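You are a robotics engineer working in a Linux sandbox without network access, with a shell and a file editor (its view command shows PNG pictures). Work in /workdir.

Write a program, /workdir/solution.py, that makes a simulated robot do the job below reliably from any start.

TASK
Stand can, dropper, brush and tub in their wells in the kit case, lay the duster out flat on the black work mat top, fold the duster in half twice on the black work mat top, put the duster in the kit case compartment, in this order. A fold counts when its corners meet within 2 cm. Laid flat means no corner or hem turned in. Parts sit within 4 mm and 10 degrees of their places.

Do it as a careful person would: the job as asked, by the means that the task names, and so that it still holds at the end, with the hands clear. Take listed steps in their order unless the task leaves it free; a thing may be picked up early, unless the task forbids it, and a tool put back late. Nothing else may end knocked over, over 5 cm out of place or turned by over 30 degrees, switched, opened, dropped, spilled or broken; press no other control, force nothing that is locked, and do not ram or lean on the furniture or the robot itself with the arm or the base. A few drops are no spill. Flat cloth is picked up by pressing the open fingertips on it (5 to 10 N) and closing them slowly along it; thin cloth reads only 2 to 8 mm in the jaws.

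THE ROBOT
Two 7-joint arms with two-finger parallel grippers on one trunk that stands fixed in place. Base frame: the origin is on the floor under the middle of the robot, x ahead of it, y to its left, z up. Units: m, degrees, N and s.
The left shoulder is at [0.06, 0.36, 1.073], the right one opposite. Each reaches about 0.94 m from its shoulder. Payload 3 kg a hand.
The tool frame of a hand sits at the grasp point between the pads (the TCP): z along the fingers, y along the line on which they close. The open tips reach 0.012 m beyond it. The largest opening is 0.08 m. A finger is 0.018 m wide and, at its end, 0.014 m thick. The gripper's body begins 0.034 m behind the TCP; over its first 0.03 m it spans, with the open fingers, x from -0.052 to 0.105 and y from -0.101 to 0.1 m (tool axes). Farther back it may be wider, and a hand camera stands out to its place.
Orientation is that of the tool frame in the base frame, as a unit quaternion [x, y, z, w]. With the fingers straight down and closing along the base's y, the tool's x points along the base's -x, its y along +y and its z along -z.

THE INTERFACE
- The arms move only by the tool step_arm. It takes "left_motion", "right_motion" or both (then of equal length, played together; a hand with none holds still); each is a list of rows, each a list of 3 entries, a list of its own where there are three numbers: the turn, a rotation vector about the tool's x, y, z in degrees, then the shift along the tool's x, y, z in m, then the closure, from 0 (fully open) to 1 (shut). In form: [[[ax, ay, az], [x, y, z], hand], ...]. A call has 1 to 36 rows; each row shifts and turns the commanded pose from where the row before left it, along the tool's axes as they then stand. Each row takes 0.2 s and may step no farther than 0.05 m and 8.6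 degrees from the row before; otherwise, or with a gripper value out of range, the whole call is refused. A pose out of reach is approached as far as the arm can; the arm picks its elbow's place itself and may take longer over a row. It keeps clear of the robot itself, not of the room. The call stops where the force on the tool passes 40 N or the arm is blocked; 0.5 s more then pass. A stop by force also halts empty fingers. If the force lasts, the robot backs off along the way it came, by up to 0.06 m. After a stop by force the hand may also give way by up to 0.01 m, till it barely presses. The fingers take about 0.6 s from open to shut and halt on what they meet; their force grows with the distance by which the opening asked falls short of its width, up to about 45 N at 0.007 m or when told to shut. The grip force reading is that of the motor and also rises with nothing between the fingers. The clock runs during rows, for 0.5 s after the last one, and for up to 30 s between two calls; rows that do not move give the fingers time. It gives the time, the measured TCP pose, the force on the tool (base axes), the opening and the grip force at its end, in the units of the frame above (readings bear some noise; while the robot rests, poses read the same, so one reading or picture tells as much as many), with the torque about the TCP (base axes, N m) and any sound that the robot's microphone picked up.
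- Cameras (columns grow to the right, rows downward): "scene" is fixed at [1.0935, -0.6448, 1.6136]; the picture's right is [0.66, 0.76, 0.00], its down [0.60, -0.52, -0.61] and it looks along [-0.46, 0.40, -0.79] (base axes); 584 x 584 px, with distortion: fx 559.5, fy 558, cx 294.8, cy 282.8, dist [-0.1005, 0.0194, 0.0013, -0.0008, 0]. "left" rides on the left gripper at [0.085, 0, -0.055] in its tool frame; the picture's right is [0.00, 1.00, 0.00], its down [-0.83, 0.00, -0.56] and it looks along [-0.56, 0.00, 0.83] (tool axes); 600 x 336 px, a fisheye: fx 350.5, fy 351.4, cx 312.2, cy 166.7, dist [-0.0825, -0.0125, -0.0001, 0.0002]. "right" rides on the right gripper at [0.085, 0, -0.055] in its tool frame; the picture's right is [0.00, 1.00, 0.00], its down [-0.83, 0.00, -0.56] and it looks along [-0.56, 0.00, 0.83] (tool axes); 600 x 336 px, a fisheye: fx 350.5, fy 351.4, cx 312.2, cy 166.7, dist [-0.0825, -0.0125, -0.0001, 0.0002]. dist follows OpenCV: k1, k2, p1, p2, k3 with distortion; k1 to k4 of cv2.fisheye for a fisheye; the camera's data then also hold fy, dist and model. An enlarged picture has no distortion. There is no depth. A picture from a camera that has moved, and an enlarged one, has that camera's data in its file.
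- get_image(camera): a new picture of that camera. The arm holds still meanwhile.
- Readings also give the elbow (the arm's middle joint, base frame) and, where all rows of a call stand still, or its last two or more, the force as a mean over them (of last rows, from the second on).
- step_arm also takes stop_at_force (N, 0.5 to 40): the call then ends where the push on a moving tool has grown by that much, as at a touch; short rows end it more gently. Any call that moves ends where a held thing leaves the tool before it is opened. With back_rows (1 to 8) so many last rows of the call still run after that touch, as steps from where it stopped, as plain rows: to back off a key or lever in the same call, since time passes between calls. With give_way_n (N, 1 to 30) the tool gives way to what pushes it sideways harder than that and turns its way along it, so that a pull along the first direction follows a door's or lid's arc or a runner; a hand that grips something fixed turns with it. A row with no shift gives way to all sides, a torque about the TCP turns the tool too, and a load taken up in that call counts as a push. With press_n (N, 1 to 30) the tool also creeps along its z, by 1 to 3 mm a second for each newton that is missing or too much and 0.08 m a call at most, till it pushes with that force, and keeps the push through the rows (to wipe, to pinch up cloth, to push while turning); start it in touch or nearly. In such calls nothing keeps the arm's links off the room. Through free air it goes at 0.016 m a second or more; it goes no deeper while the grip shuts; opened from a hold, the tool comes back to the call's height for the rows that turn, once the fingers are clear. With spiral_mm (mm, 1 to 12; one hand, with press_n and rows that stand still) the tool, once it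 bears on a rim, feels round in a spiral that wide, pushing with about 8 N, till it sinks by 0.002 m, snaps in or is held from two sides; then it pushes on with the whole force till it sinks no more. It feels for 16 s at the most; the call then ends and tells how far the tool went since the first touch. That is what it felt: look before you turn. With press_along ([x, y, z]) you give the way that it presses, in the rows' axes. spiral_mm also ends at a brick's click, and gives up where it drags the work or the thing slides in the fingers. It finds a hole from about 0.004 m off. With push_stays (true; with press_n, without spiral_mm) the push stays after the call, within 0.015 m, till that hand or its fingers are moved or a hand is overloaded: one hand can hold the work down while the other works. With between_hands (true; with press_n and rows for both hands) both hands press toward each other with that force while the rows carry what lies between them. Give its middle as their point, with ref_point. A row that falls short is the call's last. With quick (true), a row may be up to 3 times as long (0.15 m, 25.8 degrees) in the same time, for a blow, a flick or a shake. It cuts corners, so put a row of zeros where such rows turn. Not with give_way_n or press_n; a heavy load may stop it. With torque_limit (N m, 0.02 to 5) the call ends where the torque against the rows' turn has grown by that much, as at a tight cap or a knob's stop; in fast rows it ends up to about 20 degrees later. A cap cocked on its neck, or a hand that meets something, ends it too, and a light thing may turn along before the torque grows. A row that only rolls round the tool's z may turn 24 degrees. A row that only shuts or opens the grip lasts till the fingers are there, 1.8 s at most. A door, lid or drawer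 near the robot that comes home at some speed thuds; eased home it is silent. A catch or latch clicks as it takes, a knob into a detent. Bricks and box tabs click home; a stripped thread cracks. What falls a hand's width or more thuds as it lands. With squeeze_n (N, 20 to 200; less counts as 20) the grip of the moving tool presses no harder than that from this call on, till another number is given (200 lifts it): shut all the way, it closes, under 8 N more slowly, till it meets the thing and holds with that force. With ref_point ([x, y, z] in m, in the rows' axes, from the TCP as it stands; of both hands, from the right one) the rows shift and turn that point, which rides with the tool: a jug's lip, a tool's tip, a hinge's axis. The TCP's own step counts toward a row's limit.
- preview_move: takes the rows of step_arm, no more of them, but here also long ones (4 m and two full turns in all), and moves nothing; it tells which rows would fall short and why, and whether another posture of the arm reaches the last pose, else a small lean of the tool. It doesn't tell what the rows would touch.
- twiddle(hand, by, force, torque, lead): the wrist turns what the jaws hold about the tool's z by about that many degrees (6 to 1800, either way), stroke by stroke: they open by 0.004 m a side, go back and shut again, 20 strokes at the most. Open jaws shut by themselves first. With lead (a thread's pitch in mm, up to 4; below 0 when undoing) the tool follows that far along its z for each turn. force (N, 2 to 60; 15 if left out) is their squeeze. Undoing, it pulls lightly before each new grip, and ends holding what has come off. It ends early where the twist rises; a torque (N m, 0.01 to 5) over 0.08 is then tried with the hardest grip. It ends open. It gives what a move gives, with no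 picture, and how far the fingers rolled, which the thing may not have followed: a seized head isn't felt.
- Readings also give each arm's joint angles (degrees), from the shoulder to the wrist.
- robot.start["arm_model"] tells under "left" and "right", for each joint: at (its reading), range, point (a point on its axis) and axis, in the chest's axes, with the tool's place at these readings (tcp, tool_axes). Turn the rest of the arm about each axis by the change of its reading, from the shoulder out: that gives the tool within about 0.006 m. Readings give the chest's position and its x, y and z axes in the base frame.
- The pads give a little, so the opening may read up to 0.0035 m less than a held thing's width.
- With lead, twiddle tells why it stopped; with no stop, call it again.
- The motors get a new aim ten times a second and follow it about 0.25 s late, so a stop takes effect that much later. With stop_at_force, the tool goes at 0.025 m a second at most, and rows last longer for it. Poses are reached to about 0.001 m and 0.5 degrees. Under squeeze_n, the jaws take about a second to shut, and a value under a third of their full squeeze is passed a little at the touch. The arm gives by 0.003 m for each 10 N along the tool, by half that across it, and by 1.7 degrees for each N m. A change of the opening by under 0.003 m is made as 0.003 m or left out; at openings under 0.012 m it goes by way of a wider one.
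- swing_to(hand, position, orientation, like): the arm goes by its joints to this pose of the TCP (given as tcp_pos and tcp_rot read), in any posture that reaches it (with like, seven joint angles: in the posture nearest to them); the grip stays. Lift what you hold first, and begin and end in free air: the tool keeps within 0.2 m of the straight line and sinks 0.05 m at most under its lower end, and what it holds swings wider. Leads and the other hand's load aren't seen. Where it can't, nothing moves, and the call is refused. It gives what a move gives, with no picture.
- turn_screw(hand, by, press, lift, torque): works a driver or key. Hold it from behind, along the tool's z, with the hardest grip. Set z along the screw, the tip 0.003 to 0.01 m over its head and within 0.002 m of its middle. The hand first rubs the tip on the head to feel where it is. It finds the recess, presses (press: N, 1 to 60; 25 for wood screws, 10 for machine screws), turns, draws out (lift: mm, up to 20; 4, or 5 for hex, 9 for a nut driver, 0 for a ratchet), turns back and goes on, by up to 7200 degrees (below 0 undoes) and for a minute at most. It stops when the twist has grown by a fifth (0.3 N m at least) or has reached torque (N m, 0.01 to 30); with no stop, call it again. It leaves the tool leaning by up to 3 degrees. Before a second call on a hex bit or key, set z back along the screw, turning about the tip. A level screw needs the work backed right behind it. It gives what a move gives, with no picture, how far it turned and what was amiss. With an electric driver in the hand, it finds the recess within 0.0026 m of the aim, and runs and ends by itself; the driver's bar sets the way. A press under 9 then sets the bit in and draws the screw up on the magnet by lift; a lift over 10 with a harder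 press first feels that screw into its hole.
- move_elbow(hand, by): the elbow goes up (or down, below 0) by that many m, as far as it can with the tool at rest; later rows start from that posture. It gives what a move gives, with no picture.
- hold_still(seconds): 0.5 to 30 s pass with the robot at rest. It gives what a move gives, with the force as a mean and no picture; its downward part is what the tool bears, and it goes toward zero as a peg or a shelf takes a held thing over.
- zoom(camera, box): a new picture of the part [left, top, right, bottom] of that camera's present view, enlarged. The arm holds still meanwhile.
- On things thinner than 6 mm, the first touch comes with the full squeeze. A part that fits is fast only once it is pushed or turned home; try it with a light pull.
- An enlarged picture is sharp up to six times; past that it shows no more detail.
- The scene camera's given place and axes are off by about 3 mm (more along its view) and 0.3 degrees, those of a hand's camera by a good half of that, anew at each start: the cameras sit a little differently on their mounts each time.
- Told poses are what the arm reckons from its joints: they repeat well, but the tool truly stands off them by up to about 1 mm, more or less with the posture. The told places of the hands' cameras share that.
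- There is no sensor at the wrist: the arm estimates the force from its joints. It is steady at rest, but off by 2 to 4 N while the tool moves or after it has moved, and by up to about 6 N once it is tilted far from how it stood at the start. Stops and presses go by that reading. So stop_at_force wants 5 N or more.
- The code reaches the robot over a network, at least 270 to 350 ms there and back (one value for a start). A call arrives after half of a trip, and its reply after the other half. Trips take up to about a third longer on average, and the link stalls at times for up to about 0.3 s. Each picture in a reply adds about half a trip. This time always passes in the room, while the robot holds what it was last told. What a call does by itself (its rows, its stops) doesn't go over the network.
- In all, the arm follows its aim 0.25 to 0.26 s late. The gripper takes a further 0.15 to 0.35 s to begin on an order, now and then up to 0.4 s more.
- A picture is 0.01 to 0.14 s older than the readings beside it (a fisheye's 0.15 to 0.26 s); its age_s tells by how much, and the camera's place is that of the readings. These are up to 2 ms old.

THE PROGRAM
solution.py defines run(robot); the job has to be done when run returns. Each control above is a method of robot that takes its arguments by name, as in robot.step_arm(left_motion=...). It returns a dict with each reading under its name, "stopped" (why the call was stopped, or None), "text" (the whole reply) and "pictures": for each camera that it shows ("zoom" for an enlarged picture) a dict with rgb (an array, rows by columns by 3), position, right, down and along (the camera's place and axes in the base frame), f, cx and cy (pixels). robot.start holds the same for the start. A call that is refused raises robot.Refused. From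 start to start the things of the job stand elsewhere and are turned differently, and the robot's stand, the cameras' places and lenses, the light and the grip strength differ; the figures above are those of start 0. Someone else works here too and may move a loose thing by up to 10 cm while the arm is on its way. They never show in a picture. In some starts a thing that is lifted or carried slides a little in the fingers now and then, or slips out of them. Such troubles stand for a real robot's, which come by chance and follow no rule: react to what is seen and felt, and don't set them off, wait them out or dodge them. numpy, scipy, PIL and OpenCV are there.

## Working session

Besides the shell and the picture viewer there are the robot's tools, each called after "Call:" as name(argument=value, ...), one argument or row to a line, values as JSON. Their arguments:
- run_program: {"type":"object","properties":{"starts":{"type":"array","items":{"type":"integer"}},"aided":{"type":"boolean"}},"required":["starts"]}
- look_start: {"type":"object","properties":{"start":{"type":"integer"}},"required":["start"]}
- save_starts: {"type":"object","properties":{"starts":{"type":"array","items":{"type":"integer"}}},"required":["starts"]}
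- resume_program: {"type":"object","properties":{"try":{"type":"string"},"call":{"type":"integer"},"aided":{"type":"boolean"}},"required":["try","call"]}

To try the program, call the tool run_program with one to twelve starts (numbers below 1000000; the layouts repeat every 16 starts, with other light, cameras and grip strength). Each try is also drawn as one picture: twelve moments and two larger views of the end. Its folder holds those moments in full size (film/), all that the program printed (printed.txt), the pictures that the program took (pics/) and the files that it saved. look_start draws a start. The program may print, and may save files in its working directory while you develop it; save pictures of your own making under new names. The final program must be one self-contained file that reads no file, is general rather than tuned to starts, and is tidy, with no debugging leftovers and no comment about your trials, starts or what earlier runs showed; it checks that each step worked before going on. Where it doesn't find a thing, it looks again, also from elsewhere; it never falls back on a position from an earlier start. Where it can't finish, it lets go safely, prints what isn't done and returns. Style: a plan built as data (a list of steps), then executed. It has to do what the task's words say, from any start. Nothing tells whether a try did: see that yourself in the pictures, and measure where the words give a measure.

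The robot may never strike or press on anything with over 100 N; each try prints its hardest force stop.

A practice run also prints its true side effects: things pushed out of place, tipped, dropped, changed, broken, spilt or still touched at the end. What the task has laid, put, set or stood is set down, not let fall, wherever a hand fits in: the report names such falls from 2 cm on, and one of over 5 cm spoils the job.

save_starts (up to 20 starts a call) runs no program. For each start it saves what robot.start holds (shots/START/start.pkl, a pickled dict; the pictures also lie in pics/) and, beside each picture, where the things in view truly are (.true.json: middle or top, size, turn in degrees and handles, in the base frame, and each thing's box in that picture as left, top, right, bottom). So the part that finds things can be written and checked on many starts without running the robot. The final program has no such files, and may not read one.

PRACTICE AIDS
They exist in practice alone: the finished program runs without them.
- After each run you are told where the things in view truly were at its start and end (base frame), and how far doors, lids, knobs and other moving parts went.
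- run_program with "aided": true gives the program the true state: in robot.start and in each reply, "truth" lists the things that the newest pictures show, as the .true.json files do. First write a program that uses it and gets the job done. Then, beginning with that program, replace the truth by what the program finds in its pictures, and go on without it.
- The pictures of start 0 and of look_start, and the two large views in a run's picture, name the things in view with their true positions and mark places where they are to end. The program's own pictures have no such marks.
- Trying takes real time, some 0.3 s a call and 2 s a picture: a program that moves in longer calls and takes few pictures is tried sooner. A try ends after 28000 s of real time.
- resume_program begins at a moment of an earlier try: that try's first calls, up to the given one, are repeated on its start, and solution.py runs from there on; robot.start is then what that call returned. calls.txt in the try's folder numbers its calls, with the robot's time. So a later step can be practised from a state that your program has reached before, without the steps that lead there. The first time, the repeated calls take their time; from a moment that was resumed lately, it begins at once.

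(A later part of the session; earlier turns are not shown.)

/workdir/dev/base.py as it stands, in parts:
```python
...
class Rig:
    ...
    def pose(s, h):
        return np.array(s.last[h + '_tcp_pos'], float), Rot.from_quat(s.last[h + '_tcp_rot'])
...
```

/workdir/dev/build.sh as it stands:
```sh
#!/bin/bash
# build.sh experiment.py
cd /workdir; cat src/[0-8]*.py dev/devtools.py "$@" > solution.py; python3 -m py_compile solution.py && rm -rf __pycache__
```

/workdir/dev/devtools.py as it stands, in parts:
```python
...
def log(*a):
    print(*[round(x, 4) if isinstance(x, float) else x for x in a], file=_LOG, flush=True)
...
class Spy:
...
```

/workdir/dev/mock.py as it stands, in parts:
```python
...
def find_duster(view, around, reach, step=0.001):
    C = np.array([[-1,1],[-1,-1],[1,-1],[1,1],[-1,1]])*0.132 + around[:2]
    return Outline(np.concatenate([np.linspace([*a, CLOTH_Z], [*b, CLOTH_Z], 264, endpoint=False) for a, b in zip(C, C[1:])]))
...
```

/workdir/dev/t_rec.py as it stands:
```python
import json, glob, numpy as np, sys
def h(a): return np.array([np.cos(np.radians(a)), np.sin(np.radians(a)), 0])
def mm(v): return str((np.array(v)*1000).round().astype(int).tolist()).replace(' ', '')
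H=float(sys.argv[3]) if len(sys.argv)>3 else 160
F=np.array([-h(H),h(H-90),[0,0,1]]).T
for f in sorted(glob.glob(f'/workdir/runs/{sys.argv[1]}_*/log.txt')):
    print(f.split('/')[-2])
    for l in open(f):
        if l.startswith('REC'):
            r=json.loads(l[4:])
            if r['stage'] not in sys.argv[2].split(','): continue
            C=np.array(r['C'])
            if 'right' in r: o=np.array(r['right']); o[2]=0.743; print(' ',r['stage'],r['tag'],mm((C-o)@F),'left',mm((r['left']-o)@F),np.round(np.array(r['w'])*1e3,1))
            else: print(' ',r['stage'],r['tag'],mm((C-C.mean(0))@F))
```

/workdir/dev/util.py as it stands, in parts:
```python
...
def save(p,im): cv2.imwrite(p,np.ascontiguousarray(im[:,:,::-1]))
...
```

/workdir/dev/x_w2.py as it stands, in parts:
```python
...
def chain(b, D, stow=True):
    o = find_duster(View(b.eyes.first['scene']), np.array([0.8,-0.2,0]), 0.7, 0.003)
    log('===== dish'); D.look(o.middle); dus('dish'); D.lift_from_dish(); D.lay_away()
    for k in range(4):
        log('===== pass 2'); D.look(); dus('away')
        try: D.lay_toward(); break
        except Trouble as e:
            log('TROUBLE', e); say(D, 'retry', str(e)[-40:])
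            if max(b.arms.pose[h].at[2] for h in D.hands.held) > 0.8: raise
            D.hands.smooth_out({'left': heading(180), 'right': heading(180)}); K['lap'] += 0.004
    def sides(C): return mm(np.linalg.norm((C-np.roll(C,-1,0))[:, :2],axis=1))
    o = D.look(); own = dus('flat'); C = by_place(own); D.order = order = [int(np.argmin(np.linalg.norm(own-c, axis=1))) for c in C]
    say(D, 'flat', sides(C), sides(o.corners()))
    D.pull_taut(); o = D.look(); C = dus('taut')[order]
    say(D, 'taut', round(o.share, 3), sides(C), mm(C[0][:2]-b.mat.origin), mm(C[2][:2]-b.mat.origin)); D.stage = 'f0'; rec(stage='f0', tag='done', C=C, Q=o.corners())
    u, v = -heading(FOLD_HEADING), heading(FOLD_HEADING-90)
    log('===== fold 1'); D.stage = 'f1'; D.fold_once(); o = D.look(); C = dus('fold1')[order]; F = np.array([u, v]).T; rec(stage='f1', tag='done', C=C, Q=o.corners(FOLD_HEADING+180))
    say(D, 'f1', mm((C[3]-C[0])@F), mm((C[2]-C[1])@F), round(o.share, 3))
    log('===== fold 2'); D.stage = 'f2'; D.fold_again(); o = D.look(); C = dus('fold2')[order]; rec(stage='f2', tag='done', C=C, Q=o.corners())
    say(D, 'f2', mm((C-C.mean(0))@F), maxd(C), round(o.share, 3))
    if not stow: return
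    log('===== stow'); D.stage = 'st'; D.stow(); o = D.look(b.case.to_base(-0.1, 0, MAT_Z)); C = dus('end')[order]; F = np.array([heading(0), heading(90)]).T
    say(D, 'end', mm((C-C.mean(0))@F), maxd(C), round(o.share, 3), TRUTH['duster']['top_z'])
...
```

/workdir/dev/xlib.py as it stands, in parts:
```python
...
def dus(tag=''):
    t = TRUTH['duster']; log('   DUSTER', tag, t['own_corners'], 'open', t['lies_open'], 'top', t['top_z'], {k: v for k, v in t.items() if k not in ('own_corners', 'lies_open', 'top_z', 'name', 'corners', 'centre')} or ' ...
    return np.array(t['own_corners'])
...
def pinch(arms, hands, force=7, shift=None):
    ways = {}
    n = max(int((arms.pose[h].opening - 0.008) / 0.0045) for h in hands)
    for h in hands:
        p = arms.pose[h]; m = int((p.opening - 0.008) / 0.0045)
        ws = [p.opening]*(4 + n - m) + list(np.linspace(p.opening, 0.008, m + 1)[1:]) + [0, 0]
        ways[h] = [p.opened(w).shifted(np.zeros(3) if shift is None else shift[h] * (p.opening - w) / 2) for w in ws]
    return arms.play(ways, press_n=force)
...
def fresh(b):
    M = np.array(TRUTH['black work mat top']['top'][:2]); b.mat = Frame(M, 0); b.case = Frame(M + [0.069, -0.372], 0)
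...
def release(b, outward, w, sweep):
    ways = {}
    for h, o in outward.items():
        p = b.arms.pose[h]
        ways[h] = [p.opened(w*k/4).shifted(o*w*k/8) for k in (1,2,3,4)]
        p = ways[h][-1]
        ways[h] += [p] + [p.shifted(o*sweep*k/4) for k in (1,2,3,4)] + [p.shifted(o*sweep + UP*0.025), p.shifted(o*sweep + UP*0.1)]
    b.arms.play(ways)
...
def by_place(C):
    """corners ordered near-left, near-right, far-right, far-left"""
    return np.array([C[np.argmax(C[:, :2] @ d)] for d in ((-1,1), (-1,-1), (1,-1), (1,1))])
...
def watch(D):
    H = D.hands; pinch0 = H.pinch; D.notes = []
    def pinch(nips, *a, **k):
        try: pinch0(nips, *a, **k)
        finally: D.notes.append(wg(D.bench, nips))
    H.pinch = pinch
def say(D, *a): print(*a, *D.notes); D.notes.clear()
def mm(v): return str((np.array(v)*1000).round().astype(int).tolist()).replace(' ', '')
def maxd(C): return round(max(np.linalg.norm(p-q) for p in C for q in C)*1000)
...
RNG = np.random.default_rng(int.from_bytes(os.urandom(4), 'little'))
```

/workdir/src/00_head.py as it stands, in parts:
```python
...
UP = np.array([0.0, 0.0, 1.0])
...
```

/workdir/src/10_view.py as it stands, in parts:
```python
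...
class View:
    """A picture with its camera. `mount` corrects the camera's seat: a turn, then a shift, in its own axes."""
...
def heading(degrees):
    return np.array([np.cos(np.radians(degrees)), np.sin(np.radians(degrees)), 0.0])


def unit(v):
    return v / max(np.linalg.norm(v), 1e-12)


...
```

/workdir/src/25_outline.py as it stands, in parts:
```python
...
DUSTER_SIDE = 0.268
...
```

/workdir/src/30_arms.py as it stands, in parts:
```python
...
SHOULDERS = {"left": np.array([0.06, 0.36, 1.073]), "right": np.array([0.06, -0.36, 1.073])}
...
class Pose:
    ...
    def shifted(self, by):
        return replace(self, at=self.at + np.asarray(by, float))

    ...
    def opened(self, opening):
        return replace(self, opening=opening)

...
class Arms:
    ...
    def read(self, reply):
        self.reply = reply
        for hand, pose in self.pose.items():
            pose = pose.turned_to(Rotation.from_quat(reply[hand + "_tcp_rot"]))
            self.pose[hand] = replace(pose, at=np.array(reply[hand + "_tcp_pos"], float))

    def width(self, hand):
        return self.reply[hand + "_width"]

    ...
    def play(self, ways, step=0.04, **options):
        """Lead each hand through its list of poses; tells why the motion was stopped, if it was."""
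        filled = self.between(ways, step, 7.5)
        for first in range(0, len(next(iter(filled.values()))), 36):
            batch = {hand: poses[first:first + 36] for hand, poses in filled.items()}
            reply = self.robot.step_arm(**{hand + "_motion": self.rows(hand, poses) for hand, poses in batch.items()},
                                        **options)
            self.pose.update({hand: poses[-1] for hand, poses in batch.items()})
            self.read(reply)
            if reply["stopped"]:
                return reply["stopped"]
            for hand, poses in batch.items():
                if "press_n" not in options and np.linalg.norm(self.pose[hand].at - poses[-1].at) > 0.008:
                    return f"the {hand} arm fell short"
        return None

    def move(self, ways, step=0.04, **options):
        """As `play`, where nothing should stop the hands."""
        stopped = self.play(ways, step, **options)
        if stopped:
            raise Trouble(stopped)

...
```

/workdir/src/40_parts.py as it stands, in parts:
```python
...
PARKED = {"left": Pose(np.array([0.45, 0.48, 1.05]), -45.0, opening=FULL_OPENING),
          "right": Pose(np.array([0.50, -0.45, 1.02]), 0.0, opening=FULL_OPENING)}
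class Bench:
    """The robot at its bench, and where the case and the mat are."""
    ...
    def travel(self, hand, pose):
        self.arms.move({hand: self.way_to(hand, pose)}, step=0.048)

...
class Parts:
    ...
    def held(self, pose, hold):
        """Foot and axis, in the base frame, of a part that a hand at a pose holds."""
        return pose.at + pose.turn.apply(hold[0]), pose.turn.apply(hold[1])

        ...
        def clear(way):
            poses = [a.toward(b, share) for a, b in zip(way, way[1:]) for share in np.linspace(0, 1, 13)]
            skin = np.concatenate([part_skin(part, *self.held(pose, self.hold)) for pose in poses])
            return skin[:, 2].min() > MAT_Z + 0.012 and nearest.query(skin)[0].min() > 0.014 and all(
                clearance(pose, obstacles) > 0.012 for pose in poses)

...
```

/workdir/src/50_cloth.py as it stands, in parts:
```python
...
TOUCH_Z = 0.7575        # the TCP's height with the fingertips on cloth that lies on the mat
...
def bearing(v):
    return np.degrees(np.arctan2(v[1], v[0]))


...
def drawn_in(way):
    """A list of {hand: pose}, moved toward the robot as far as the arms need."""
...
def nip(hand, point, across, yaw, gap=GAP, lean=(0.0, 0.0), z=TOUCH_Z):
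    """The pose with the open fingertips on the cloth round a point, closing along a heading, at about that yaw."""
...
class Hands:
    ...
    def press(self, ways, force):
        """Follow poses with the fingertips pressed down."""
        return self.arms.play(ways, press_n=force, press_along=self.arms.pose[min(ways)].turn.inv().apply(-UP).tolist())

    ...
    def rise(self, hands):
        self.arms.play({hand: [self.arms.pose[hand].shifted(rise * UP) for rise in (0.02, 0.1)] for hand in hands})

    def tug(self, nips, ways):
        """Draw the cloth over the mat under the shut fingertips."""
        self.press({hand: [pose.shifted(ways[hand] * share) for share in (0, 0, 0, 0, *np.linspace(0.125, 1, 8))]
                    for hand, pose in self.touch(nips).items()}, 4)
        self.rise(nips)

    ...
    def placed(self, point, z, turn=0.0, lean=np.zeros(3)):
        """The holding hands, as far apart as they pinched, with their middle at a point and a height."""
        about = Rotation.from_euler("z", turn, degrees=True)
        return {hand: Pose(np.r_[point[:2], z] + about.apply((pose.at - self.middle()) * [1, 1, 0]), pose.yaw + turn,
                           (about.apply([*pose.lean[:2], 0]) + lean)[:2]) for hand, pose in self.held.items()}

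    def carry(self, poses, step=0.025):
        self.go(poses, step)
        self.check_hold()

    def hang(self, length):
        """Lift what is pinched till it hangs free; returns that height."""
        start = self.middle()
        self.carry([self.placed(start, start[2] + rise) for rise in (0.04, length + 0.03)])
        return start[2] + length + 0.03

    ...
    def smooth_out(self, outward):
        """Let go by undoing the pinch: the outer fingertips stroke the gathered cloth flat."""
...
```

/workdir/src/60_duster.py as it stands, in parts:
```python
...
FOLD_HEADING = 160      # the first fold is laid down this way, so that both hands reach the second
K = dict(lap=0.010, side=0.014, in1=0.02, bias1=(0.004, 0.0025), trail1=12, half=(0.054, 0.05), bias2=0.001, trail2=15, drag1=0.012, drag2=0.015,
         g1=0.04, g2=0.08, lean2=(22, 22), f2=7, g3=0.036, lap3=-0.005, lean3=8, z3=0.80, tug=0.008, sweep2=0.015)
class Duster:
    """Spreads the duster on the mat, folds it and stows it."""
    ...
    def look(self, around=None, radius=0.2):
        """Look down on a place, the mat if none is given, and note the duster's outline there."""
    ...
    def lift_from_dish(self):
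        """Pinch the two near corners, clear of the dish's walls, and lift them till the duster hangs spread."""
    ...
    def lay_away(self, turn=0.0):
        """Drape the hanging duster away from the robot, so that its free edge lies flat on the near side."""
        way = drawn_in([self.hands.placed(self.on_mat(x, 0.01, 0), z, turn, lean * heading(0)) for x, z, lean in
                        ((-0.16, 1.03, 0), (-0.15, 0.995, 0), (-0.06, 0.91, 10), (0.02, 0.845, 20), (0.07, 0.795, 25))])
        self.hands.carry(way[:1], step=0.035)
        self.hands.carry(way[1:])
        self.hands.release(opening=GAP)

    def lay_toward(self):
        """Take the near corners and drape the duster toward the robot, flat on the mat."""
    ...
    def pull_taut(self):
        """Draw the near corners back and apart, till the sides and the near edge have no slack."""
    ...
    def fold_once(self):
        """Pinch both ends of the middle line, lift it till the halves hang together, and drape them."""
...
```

```bash
cd /workdir && for r in 011 012 014 015 016; do for d in runs/${r}_*; do echo "$d: $(cat $d/printed.txt | grep -v '^$' | cut -c1-260 | tr '\n' ' ' | cut -c1-420)"; done; done; python3 dev/t_rec.py 033 f2 | grep -v done; cat runs/034_start24/calls.txt | sed -n '54,64p'
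```

```text
runs/011_start20: (90, 0.02, 0.005, 0) [0.0, 0.0] [0.743 0.743] (90, 0.03, -0.002, 0) [0.0023, 0.0023] [0.774 0.782] (90, 0.03, 0.005, 0) [0.0016, 0.0] [0.749 0.668] (90, 0.04, -0.002, 0) [0.0022, 0.0076] [0.755 0.677] 
runs/011_start24: (0, 0.02, -0.002, 5) [0.0012, 0.0] [0.781 0.743] (0, 0.03, -0.002, 5) [0.0025, 0.0] [0.786 0.743] (45, 0.03, 0, 5) [0.0018, 0.0021] [0.778 0.777] (90, 0.03, -0.002, 5) [0.0013, 0.0018] [0.738 0.772] 
runs/011_start4: (0, 0.02, 0.005, 0) [0.0, 0.0] [0.744 0.743] (0, 0.03, -0.002, 0) [0.0019, 0.0017] [0.789 0.776] (0, 0.03, 0.005, 0) [0.0024, 0.0017] [0.763 0.774] (0, 0.04, -0.002, 0) [0.0, 0.0019] [0.671 0.778] 
runs/011_start8: (45, 0.03, 0, 0) [0.0, 0.0022] [0.741 0.779] (45, 0.03, 0.008, 0) [0.002, 0.0025] [0.775 0.778] (45, 0.04, 0, 0) [0.0, 0.0022] [0.668 0.773] (45, 0.04, 0.008, 0) [0.0, 0.002] [0.634 0.745] 
runs/012_start11: FAIL Trouble('stopped in row 7 (right hand): the held thing left the tool; the commanded pose is now the measured one') FAIL Trouble('stopped in row 7 (right hand): the held thing left the tool; the commanded pose is now the measured one') 
runs/012_start13: FAIL Trouble('the brush does not go into its well') FAIL Trouble('the brush does not go into its well') 
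runs/012_start5: {'pinch': (0.028, 0.002), 'sweep': 0.0, 'over': 0.0, 'back': 0.066} flat 0.53 [[0.822, -0.211, 0.756], [0.588, -0.255, 0.743], [0.83, -0.344, 0.741], [0.852, -0.145, 0.743]] fold1 [-0.03  -0.066  0.013] [-0.242  0.089  0.002] fold2 [[0.047, 0.029, 0.007], [-0.185, -0.017, -0.001], [0.059, -0.105, -0.003], [0.078, 0.094, -0.001]] end [[0.047, 0.029, 0.007], [-0.185, -0.017, -0.001], [0.059, -0.105, -0.003], [0.078, 0.
runs/012_start8: FAIL Trouble('the tub does not sit in its well') FAIL Trouble('the tub does not sit in its well') 
runs/014_start20: {'pinch': (0.03, 0.008), 'zrel': 0.757, 'f1': 'corner', 'sweep': 0.0, 'g2': 0.04, 'back': 0.066} flat 0.95 [[0.555, -0.019, 0.743], [0.573, -0.275, 0.743], [0.84, -0.239, 0.747], [0.786, 0.023, 0.743]] fold1 [-0.142 -0.105  0.   ] [-0.113  0.018  0.003] 0.58 fold2 [[-0.1, -0.07, 0.007], [0.037, -0.023, 0.002], [0.115, 0.005, -0.003], [-0.053, 0.089, -0.006]] 0.38 
runs/014_start24: {'pinch': (0.034, 0.008), 'zrel': 0.76, 'f1': 'corner', 'sweep': 0.035, 'g2': 0.05, 'back': 0.045} flat 0.95 [[0.602, -0.011, 0.747], [0.588, -0.267, 0.743], [0.851, -0.262, 0.746], [0.826, 0.005, 0.743]] fold1 [-0.019 -0.017  0.031] [-0.01   0.021  0.025] 0.48 fold2 [[0.035, 0.004, 0.0], [-0.023, -0.029, -0.001], [0.005, 0.011, -0.001], [-0.017, 0.014, 0.001]] 0.26 
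runs/014_start4: {'pinch': (0.03, 0.008), 'zrel': 0.757, 'f1': 'mid', 'g1': 0.034, 'in1': 0.012, 'g2': 0.04, 'back': 0.066} flat 0.9 [[0.608, -0.009, 0.743], [0.58, -0.264, 0.743], [0.838, -0.268, 0.748], [0.82, -0.002, 0.743]] fold1 [ 0.052 -0.015  0.   ] [-0.001 -0.004 -0.009] 0.52 fold2 [[0.045, 0.007, -0.001], [-0.031, -0.022, -0.001], [0.005, -0.003, -0.001], [-0.019, 0.018, 0.004]] 0.29 
runs/014_start8: {'pinch': (0.03, 0.01), 'zrel': 0.76, 'f1': 'mid', 'g1': 0.044, 'in1': 0.03, 'g2': 0.05, 'back': 0.09} flat 0.97 [[0.566, -0.018, 0.744], [0.588, -0.271, 0.743], [0.848, -0.244, 0.747], [0.8, 0.019, 0.743]] fold1 [ 0.004  0.007 -0.003] [0.018 0.016 0.009] 0.51 fold2 [[-0.019, 0.044, -0.002], [0.02, -0.037, -0.002], [0.005, -0.038, -0.002], [-0.006, 0.03, 0.006]] 0.26 
runs/015_start20: empty ['right'] 0 flat 0.27 [0.261 0.107 0.159 0.068] empty ['left', 'right'] 0 fold1 [ 0.031  0.06  -0.011] [ 0.095 -0.049 -0.002] 0.27 
runs/015_start24: empty ['right'] 0 flat 0.3 [0.264 0.074 0.2   0.075] empty ['left', 'right'] 0 fold1 [ 0.063  0.04  -0.003] [ 0.066 -0.025 -0.021] 0.3 
runs/015_start4: empty ['right'] 0 flat 0.29 [0.269 0.043 0.229 0.065] empty ['left', 'right'] 0 fold1 [ 0.057  0.028 -0.016] [ 0.041 -0.013 -0.002] 0.29 
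runs/015_start8: empty ['right'] 0 flat 0.34 [0.266 0.066 0.228 0.086] empty ['left', 'right'] 0 fold1 [ 0.064  0.057 -0.003] [0.063 0.019 0.   ] 0.34 
runs/016_start20: flat 0.94 [0.269 0.22  0.231 0.251] fold1 [-0.016  0.01   0.004] [-0.015 -0.004 -0.009] 0.56 
runs/016_start24: empty ['right'] 0 flat 0.98 [0.265 0.261 0.248 0.251] empty ['left', 'right'] 0 empty ['left', 'right'] 1 fold1 [-0.004  0.01   0.   ] [0.014 0.005 0.   ] 0.51 
runs/016_start4: empty ['right'] 0 flat 0.85 [0.267 0.231 0.248 0.248] fold1 [-0.018  0.004 -0.012] [-0.025 -0.001  0.007] 0.56 
runs/016_start8: flat 0.99 [0.266 0.26  0.25  0.255] fold1 [-0.015  0.021 -0.017] [0.007 0.013 0.002] 0.54 
033_start20
  f2 lift [[-3,105,0],[12,-105,0],[13,-102,3],[6,101,0]] left [-107,0,51] [3.8 8.8]
033_start24
  f2 lift [[6,99,0],[19,-98,0],[23,-93,2],[15,93,0]] left [-109,0,53] [2.9 3.4]
  f2 laid [[6,114,3],[12,113,1],[20,101,0],[16,108,0]] left [-108,0,21] [2.9 3.7]
033_start36
  f2 lift [[9,98,0],[13,-101,0],[23,-92,2],[18,96,0]] left [-107,0,52] [6.7 3.4]
  f2 laid [[-6,124,1],[-9,119,0],[18,78,0],[19,111,0]] left [-108,-1,21] [6.7 3.4]
033_start4
  f2 lift [[0,104,0],[11,-104,0],[12,-105,2],[9,99,0]] left [-107,-1,52] [ 7.2 10.1]
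  f2 laid [[-21,130,2],[-20,129,0],[-7,112,0],[11,114,0]] left [-106,-1,21] [ 7.  10.1]
033_start40
  f2 lift [[-3,104,0],[8,-104,0],[12,-102,3],[6,100,0]] left [-109,-2,51] [3.3 9. ]
  f2 laid [[-10,125,1],[-13,124,1],[-4,115,0],[8,114,0]] left [-107,-3,21] [3.3 9. ]
033_start8
  f2 lift [[-1,105,0],[11,-109,0],[12,-104,2],[8,100,0]] left [-107,1,51] [3.7 8.5]
  f2 laid [[-61,149,22],[-52,110,0],[4,107,0],[7,115,0]] left [-106,1,23] [3.7 8.5]
54 159.8 s step_arm
55 161.1 s step_arm
56 166.9 s step_arm
57 167.2 s zoom
58 170.5 s step_arm
59 172.6 s step_arm
60 176.1 s step_arm
61 178.7 s step_arm
62 179.0 s get_image
63 182.4 s step_arm
64 184.7 s step_arm
```

```bash
cd /workdir && python3 - <<'E'
import glob
from PIL import Image
fs=[]
for s in (20,4,40,8,24,36):
    L=sorted(glob.glob(f'runs/033_start{s}/pics/*_right.png'))[1:2]+sorted(glob.glob(f'runs/033_start{s}/pics/*_left.png'))[1:2]
    fs+=L
print(fs)
m=Image.new('RGB',(4*400,3*300))
for k,f in enumerate(fs):
    m.paste(Image.open(f).crop((212,186,412,336)).resize((400,300),Image.LANCZOS),((k%4)*400,(k//4)*300))
m.save('/tmp/m.png')
E
```

```text
['runs/033_start20/pics/050_right.png', 'runs/033_start20/pics/049_left.png', 'runs/033_start4/pics/053_right.png', 'runs/033_start4/pics/052_left.png', 'runs/033_start40/pics/053_right.png', 'runs/033_start40/pics/052_left.png', 'runs/033_start8/pics/051_right.png', 'runs/033_start8/pics/050_left.png', 'runs/033_start24/pics/052_right.png', 'runs/033_start24/pics/051_left.png', 'runs/033_start36/pics/051_right.png', 'runs/033_start36/pics/050_left.png']
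```

View /tmp/m.png

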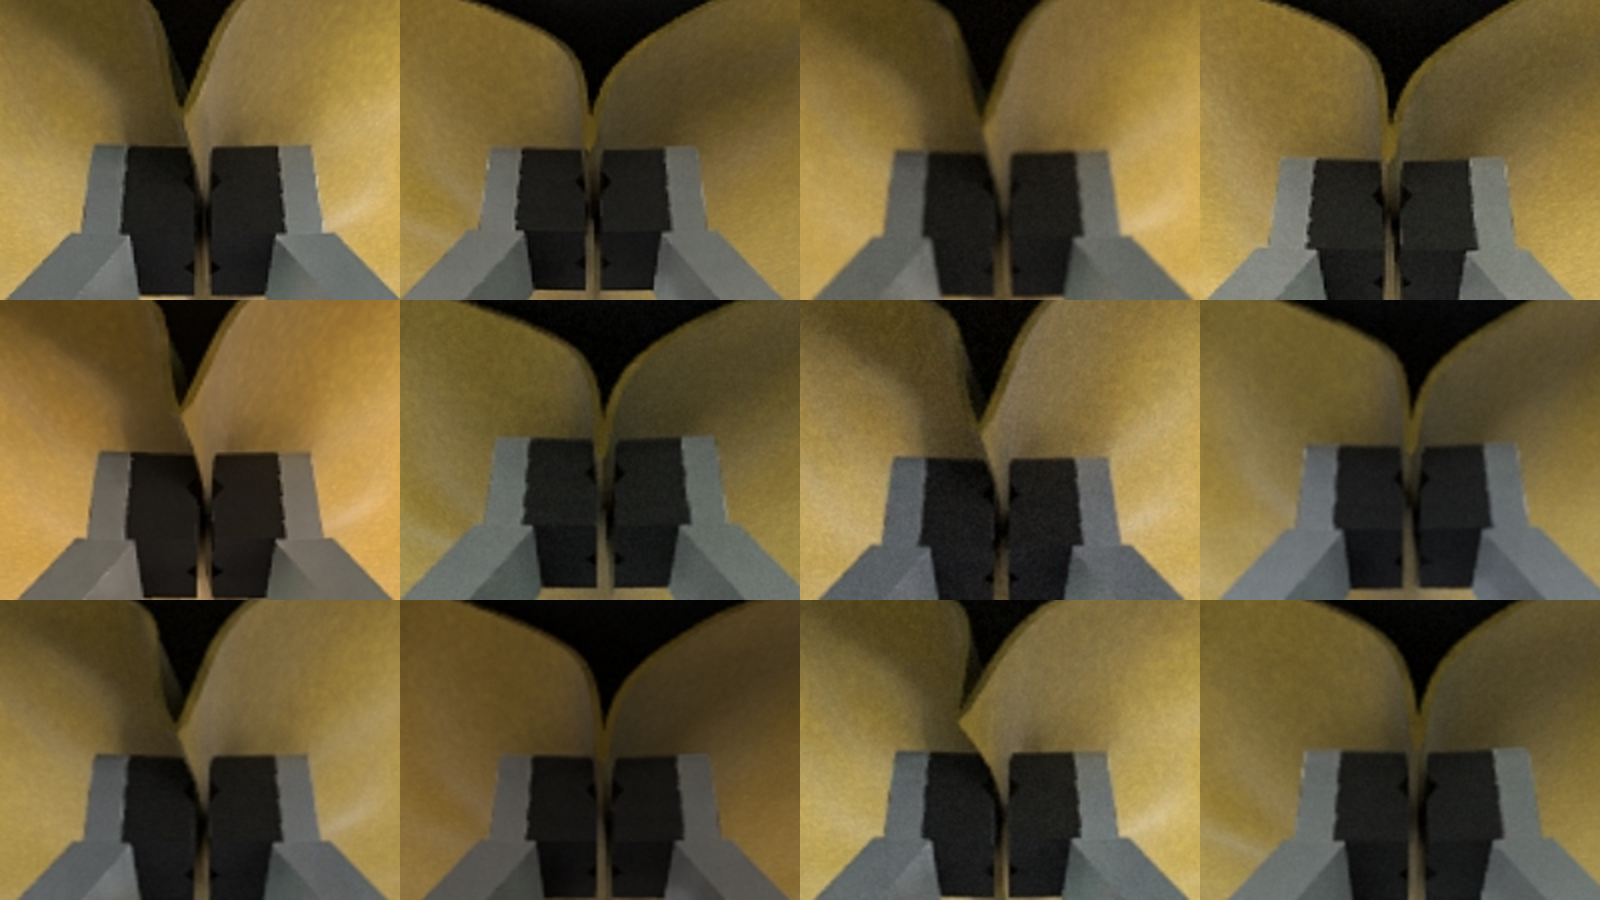

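```bash
cd /workdir && python3 - <<'E'
import glob,re
from PIL import Image
fs=[]
for s in (20,4,40,8,24,36):
    t=open(f'runs/033_start{s}/log.txt').read().split('===== fold 2')[1]
    ns=re.findall(r'#(\d+) get_image camera=(\w+)',t)[:2]
    allp=sorted(glob.glob(f'runs/033_start{s}/pics/*_right.png')+glob.glob(f'runs/033_start{s}/pics/*_left.png'))
    print(s,ns,[p.split('/')[-1][:-4] for p in allp])
E
```

```text
20 [('48', 'left'), ('49', 'right')] ['000_left', '000_right', '049_left', '050_right', '055_right', '066_left', '067_right']
4 [('49', 'left'), ('50', 'right')] ['000_left', '000_right', '052_left', '053_right', '058_right', '069_left', '070_right', '075_right', '087_right']
40 [('50', 'left'), ('51', 'right')] ['000_left', '000_right', '052_left', '053_right', '058_right', '069_left', '070_right', '075_right', '086_right']
8 [('48', 'left'), ('49', 'right')] ['000_left', '000_right', '050_left', '051_right', '056_right', '067_left', '068_right', '073_right', '084_right']
24 [('49', 'left'), ('50', 'right')] ['000_left', '000_right', '051_left', '052_right', '057_right', '068_left', '069_right', '074_right', '085_right']
36 [('48', 'left'), ('49', 'right')] ['000_left', '000_right', '050_left', '051_right', '056_right', '067_left', '068_right', '073_right', '086_right']
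```

```bash
cd /workdir && python3 - <<'E'
import glob
from PIL import Image
fs=[]
for s in (20,4,40,8,24,36):
    fs+=sorted(glob.glob(f'runs/033_start{s}/pics/*_right.png'))[3:4]+sorted(glob.glob(f'runs/033_start{s}/pics/*_left.png'))[2:3]
m=Image.new('RGB',(4*400,3*300))
for k,f in enumerate(fs):
    m.paste(Image.open(f).crop((212,186,412,336)).resize((400,300),Image.LANCZOS),((k%4)*400,(k//4)*300))
m.save('/tmp/m.png')
E
```

```text
(no output)
```

View /tmp/m.png

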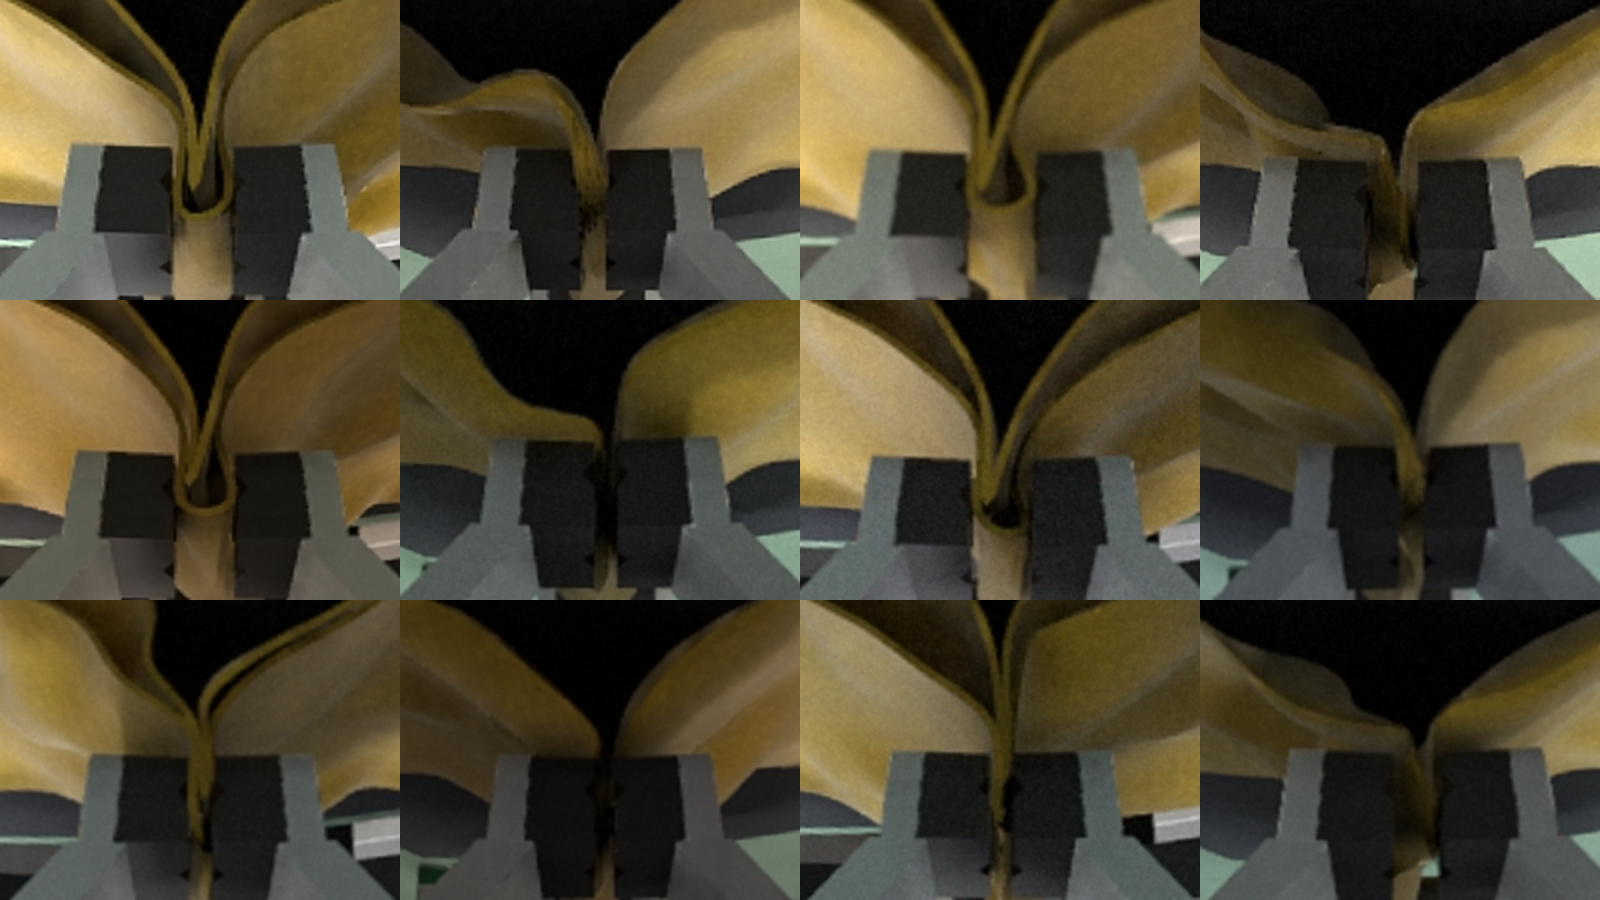

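```bash
cd /workdir && sed -i 's/np.linalg.norm(self.pose\[hand\].at - poses\[-1\].at) > 0.008/np.linalg.norm(self.pose[hand].at - poses[-1].at) > 0.014/' src/30_arms.py && sed -i 's/bias1=(0.004, 0.0025)/bias1=(0.006, 0.003)/' src/60_duster.py && cat > dev/x_f2.py <<'E'
import json
def rec(**k): log('REC', json.dumps(k, default=lambda v: np.round(v, 5).tolist()))
def to_strip(b, D):
    o = find_duster(View(b.eyes.first['scene']), np.array([0.8,-0.2,0]), 0.7, 0.003)
    log('===== dish'); D.look(o.middle); dus('dish'); D.lift_from_dish(); D.lay_away()
    for k in range(4):
        log('===== pass 2'); D.look(); dus('away')
        try: D.lay_toward(); break
        except Trouble as e:
            log('TROUBLE', e); say(D, 'retry', str(e)[-40:])
            if max(b.arms.pose[h].at[2] for h in D.hands.held) > 0.8: raise
            D.hands.smooth_out({'left': heading(180), 'right': heading(180)}); K['lap'] += 0.004
    o = D.look(); own = dus('flat'); C = by_place(own); D.order = order = [int(np.argmin(np.linalg.norm(own-c, axis=1))) for c in C]
    D.pull_taut(); o = D.look(); dus('taut'); D.notes.clear()
    F = np.array([-heading(FOLD_HEADING), heading(FOLD_HEADING-90)]).T
    log('===== fold 1'); D.fold_once(); o = D.look(); C = dus('fold1')[order]; rec(stage='f1', tag='done', C=C, Q=o.corners(FOLD_HEADING+180))
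    say(D, 'f1', mm((C[3]-C[0])@F), mm((C[2]-C[1])@F))
def fold2(b, D, V):
    H, A = D.hands, b.arms
    def note(tag, cams=('right',), toward=None, show=True):
        for c in cams: b.eyes.look(c)
        C = dus(tag)[D.order]; rec(stage='f2', tag=tag, C=C, **{h: A.pose[h].at for h in SHOULDERS}, w=[A.width(h) for h in SHOULDERS])
        F = np.array([-np.cross(toward, UP), -toward]).T; X = (C - A.pose['right'].at)@F
        if show: print(' ', tag, mm(X), maxd(C) if tag != 'lift' else '')
    for k in range(3):
        log('===== fold 2')
        corners = D.outline.corners(FOLD_HEADING + 180); toward = unit(corners[2] - corners[3]); across = np.cross(toward, UP)
        middle = (corners[2] + corners[3]) / 2 + across * 0.066 - toward*V['bias']
        H.pinch({hand: nip(hand, middle + side * half * across, bearing(toward), bearing(across) - 90 - side * 90, V['gap'], -side * 22 * across[:2], TOUCH_Z + 0.001)
                 for hand, side, half in zip(SHOULDERS, (1, -1), K['half'])}, force=7)
        say(D, 'pinch'); note('lift', ('left', 'right'), toward)
        if all(0.0026 < A.width(h) < 0.006 for h in SHOULDERS) or k == 2: break
        H.press({h: [A.pose[h].opened(w) for w in [0, 0, *np.linspace(0.01, V['gap'], 11), V['gap']]] for h in SHOULDERS}, 6); H.held = {}; H.rise(SHOULDERS)
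        A.move({'left': [A.pose['left'].shifted(0.08 * across)]})
        c = D.look().corners(FOLD_HEADING + 180); C = dus('undone')[D.order]
        slack = max(DUSTER_SIDE - np.linalg.norm(c[2]-c[3]), DUSTER_SIDE - np.linalg.norm(c[0]-c[1]), 0)
        print('  undone', mm(slack), mm((C-C.mean(0))@np.array([-across, -toward]).T))
        H.tug({h: nip(h, e - s*0.014*toward, bearing(toward)+90, 90*s, 0) for h, e, s in (('left', (c[0]+c[3])/2, -1), ('right', (c[1]+c[2])/2, 1))}, {'left': -toward*(slack/2+0.003), 'right': toward*(slack/2+0.003)})
        D.look(); C = dus('tugged')[D.order]; print('  tugged', mm((C-C.mean(0))@np.array([-across, -toward]).T))
    L = (DUSTER_SIDE - V['gap']) / 2 + 0.005
    H.held = {h: H.held[h].shifted(s*V['spread']*across) for h, s in (('left', 1), ('right', -1))}
    turn = -10; t2 = heading(bearing(toward) + turn); end = np.r_[middle[:2], 0.765] - 0.03*across + t2*0.09
    ST = dict(A=[(L+0.029, L+0.025), (L+0.027, L), (0.62*L+0.019, 0.7*L), (0.27*L+0.019, 0.37*L), (0.015, 0.08*L), (0, 0)],
              B=[(L+0.075, L+0.02), (L+0.04, L-0.022), (L-0.01, L-0.022), (0.52*L, 0.5*L), (0.012, 0.08*L), (0, 0)],
              C=[(L+0.075, L+0.02), (L+0.05, L-0.005), (0.65*L, 0.55*L), (0.012, 0.08*L), (0, 0)])
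    for n, (name, trail) in enumerate(V['drapes']):
        way = drawn_in([H.placed(end - t2*back, end[2] + up, turn, -trail*t2) for back, up in ST[name]])
        if n == 0: H.hang(L)
        else: H.carry([H.placed(end - t2*0.05, end[2] + 0.07, turn, -trail*t2), H.placed(end - t2*0.09, end[2] + L + 0.03, turn, -trail*t2)])
        H.carry(way[:1])
        if n == 0: note('hang', toward=t2)
        H.carry(way[1:], 0.018); note(f'{name}{trail}', toward=t2)
    H.release(t2, 0.04, 0.015); A.move({'left': [A.pose['left'].shifted(0.08 * across)]})
    o = D.look(); C = dus('fold2')[D.order]; rec(stage='f2', tag='done', C=C, Q=o.corners())
    print('  done', mm((C-C.mean(0))@np.array([-np.cross(t2, UP), -t2]).T), maxd(C), round(o.share, 3))
def run(robot):
    b = Bench(Spy(robot)); D = Duster(b); watch(D); fresh(b)
    try:
        dr = [('B', 10), ('C', 10), ('B', 20), ('A', 10)]
        V = dict(gap=float(RNG.choice([0.056, 0.064])), bias=0.0, spread=float(RNG.choice([0, 0.0015])), drapes=[dr[i] for i in RNG.permutation(4)])
        print(V['gap'], V['spread'])
        b.travel('right', PARKED['right']); to_strip(b, D); fold2(b, D, V)
    except Exception as e:
        log(traceback.format_exc()); say(D, 'FAIL', repr(e)[:150])
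E
bash dev/build.sh dev/xlib.py dev/x_f2.py && python3 dev/mock.py 4 && grep -A8 Traceback /tmp/log.txt
```

```text
0.056 0.0
f1 [183,57] [200,65] 3.0@0/3.0@0
pinch 3.0@0/3.0@0
  lift [[-252,387],[-280,205],[-70,198],[-60,378]] 
  hang [[-308,282],[-304,98],[-96,128],[-117,307]] 280
  A10 [[-308,422],[-304,238],[-96,268],[-117,447]] 280
  B20 [[-312,423],[-308,239],[-100,269],[-121,448]] 280
  C10 [[-308,422],[-304,238],[-96,268],[-117,447]] 280
  B10 [[-308,422],[-304,238],[-96,268],[-117,447]] 280
  done [[-102,79],[-98,-106],[110,-76],[89,103]] 280 0.97
```

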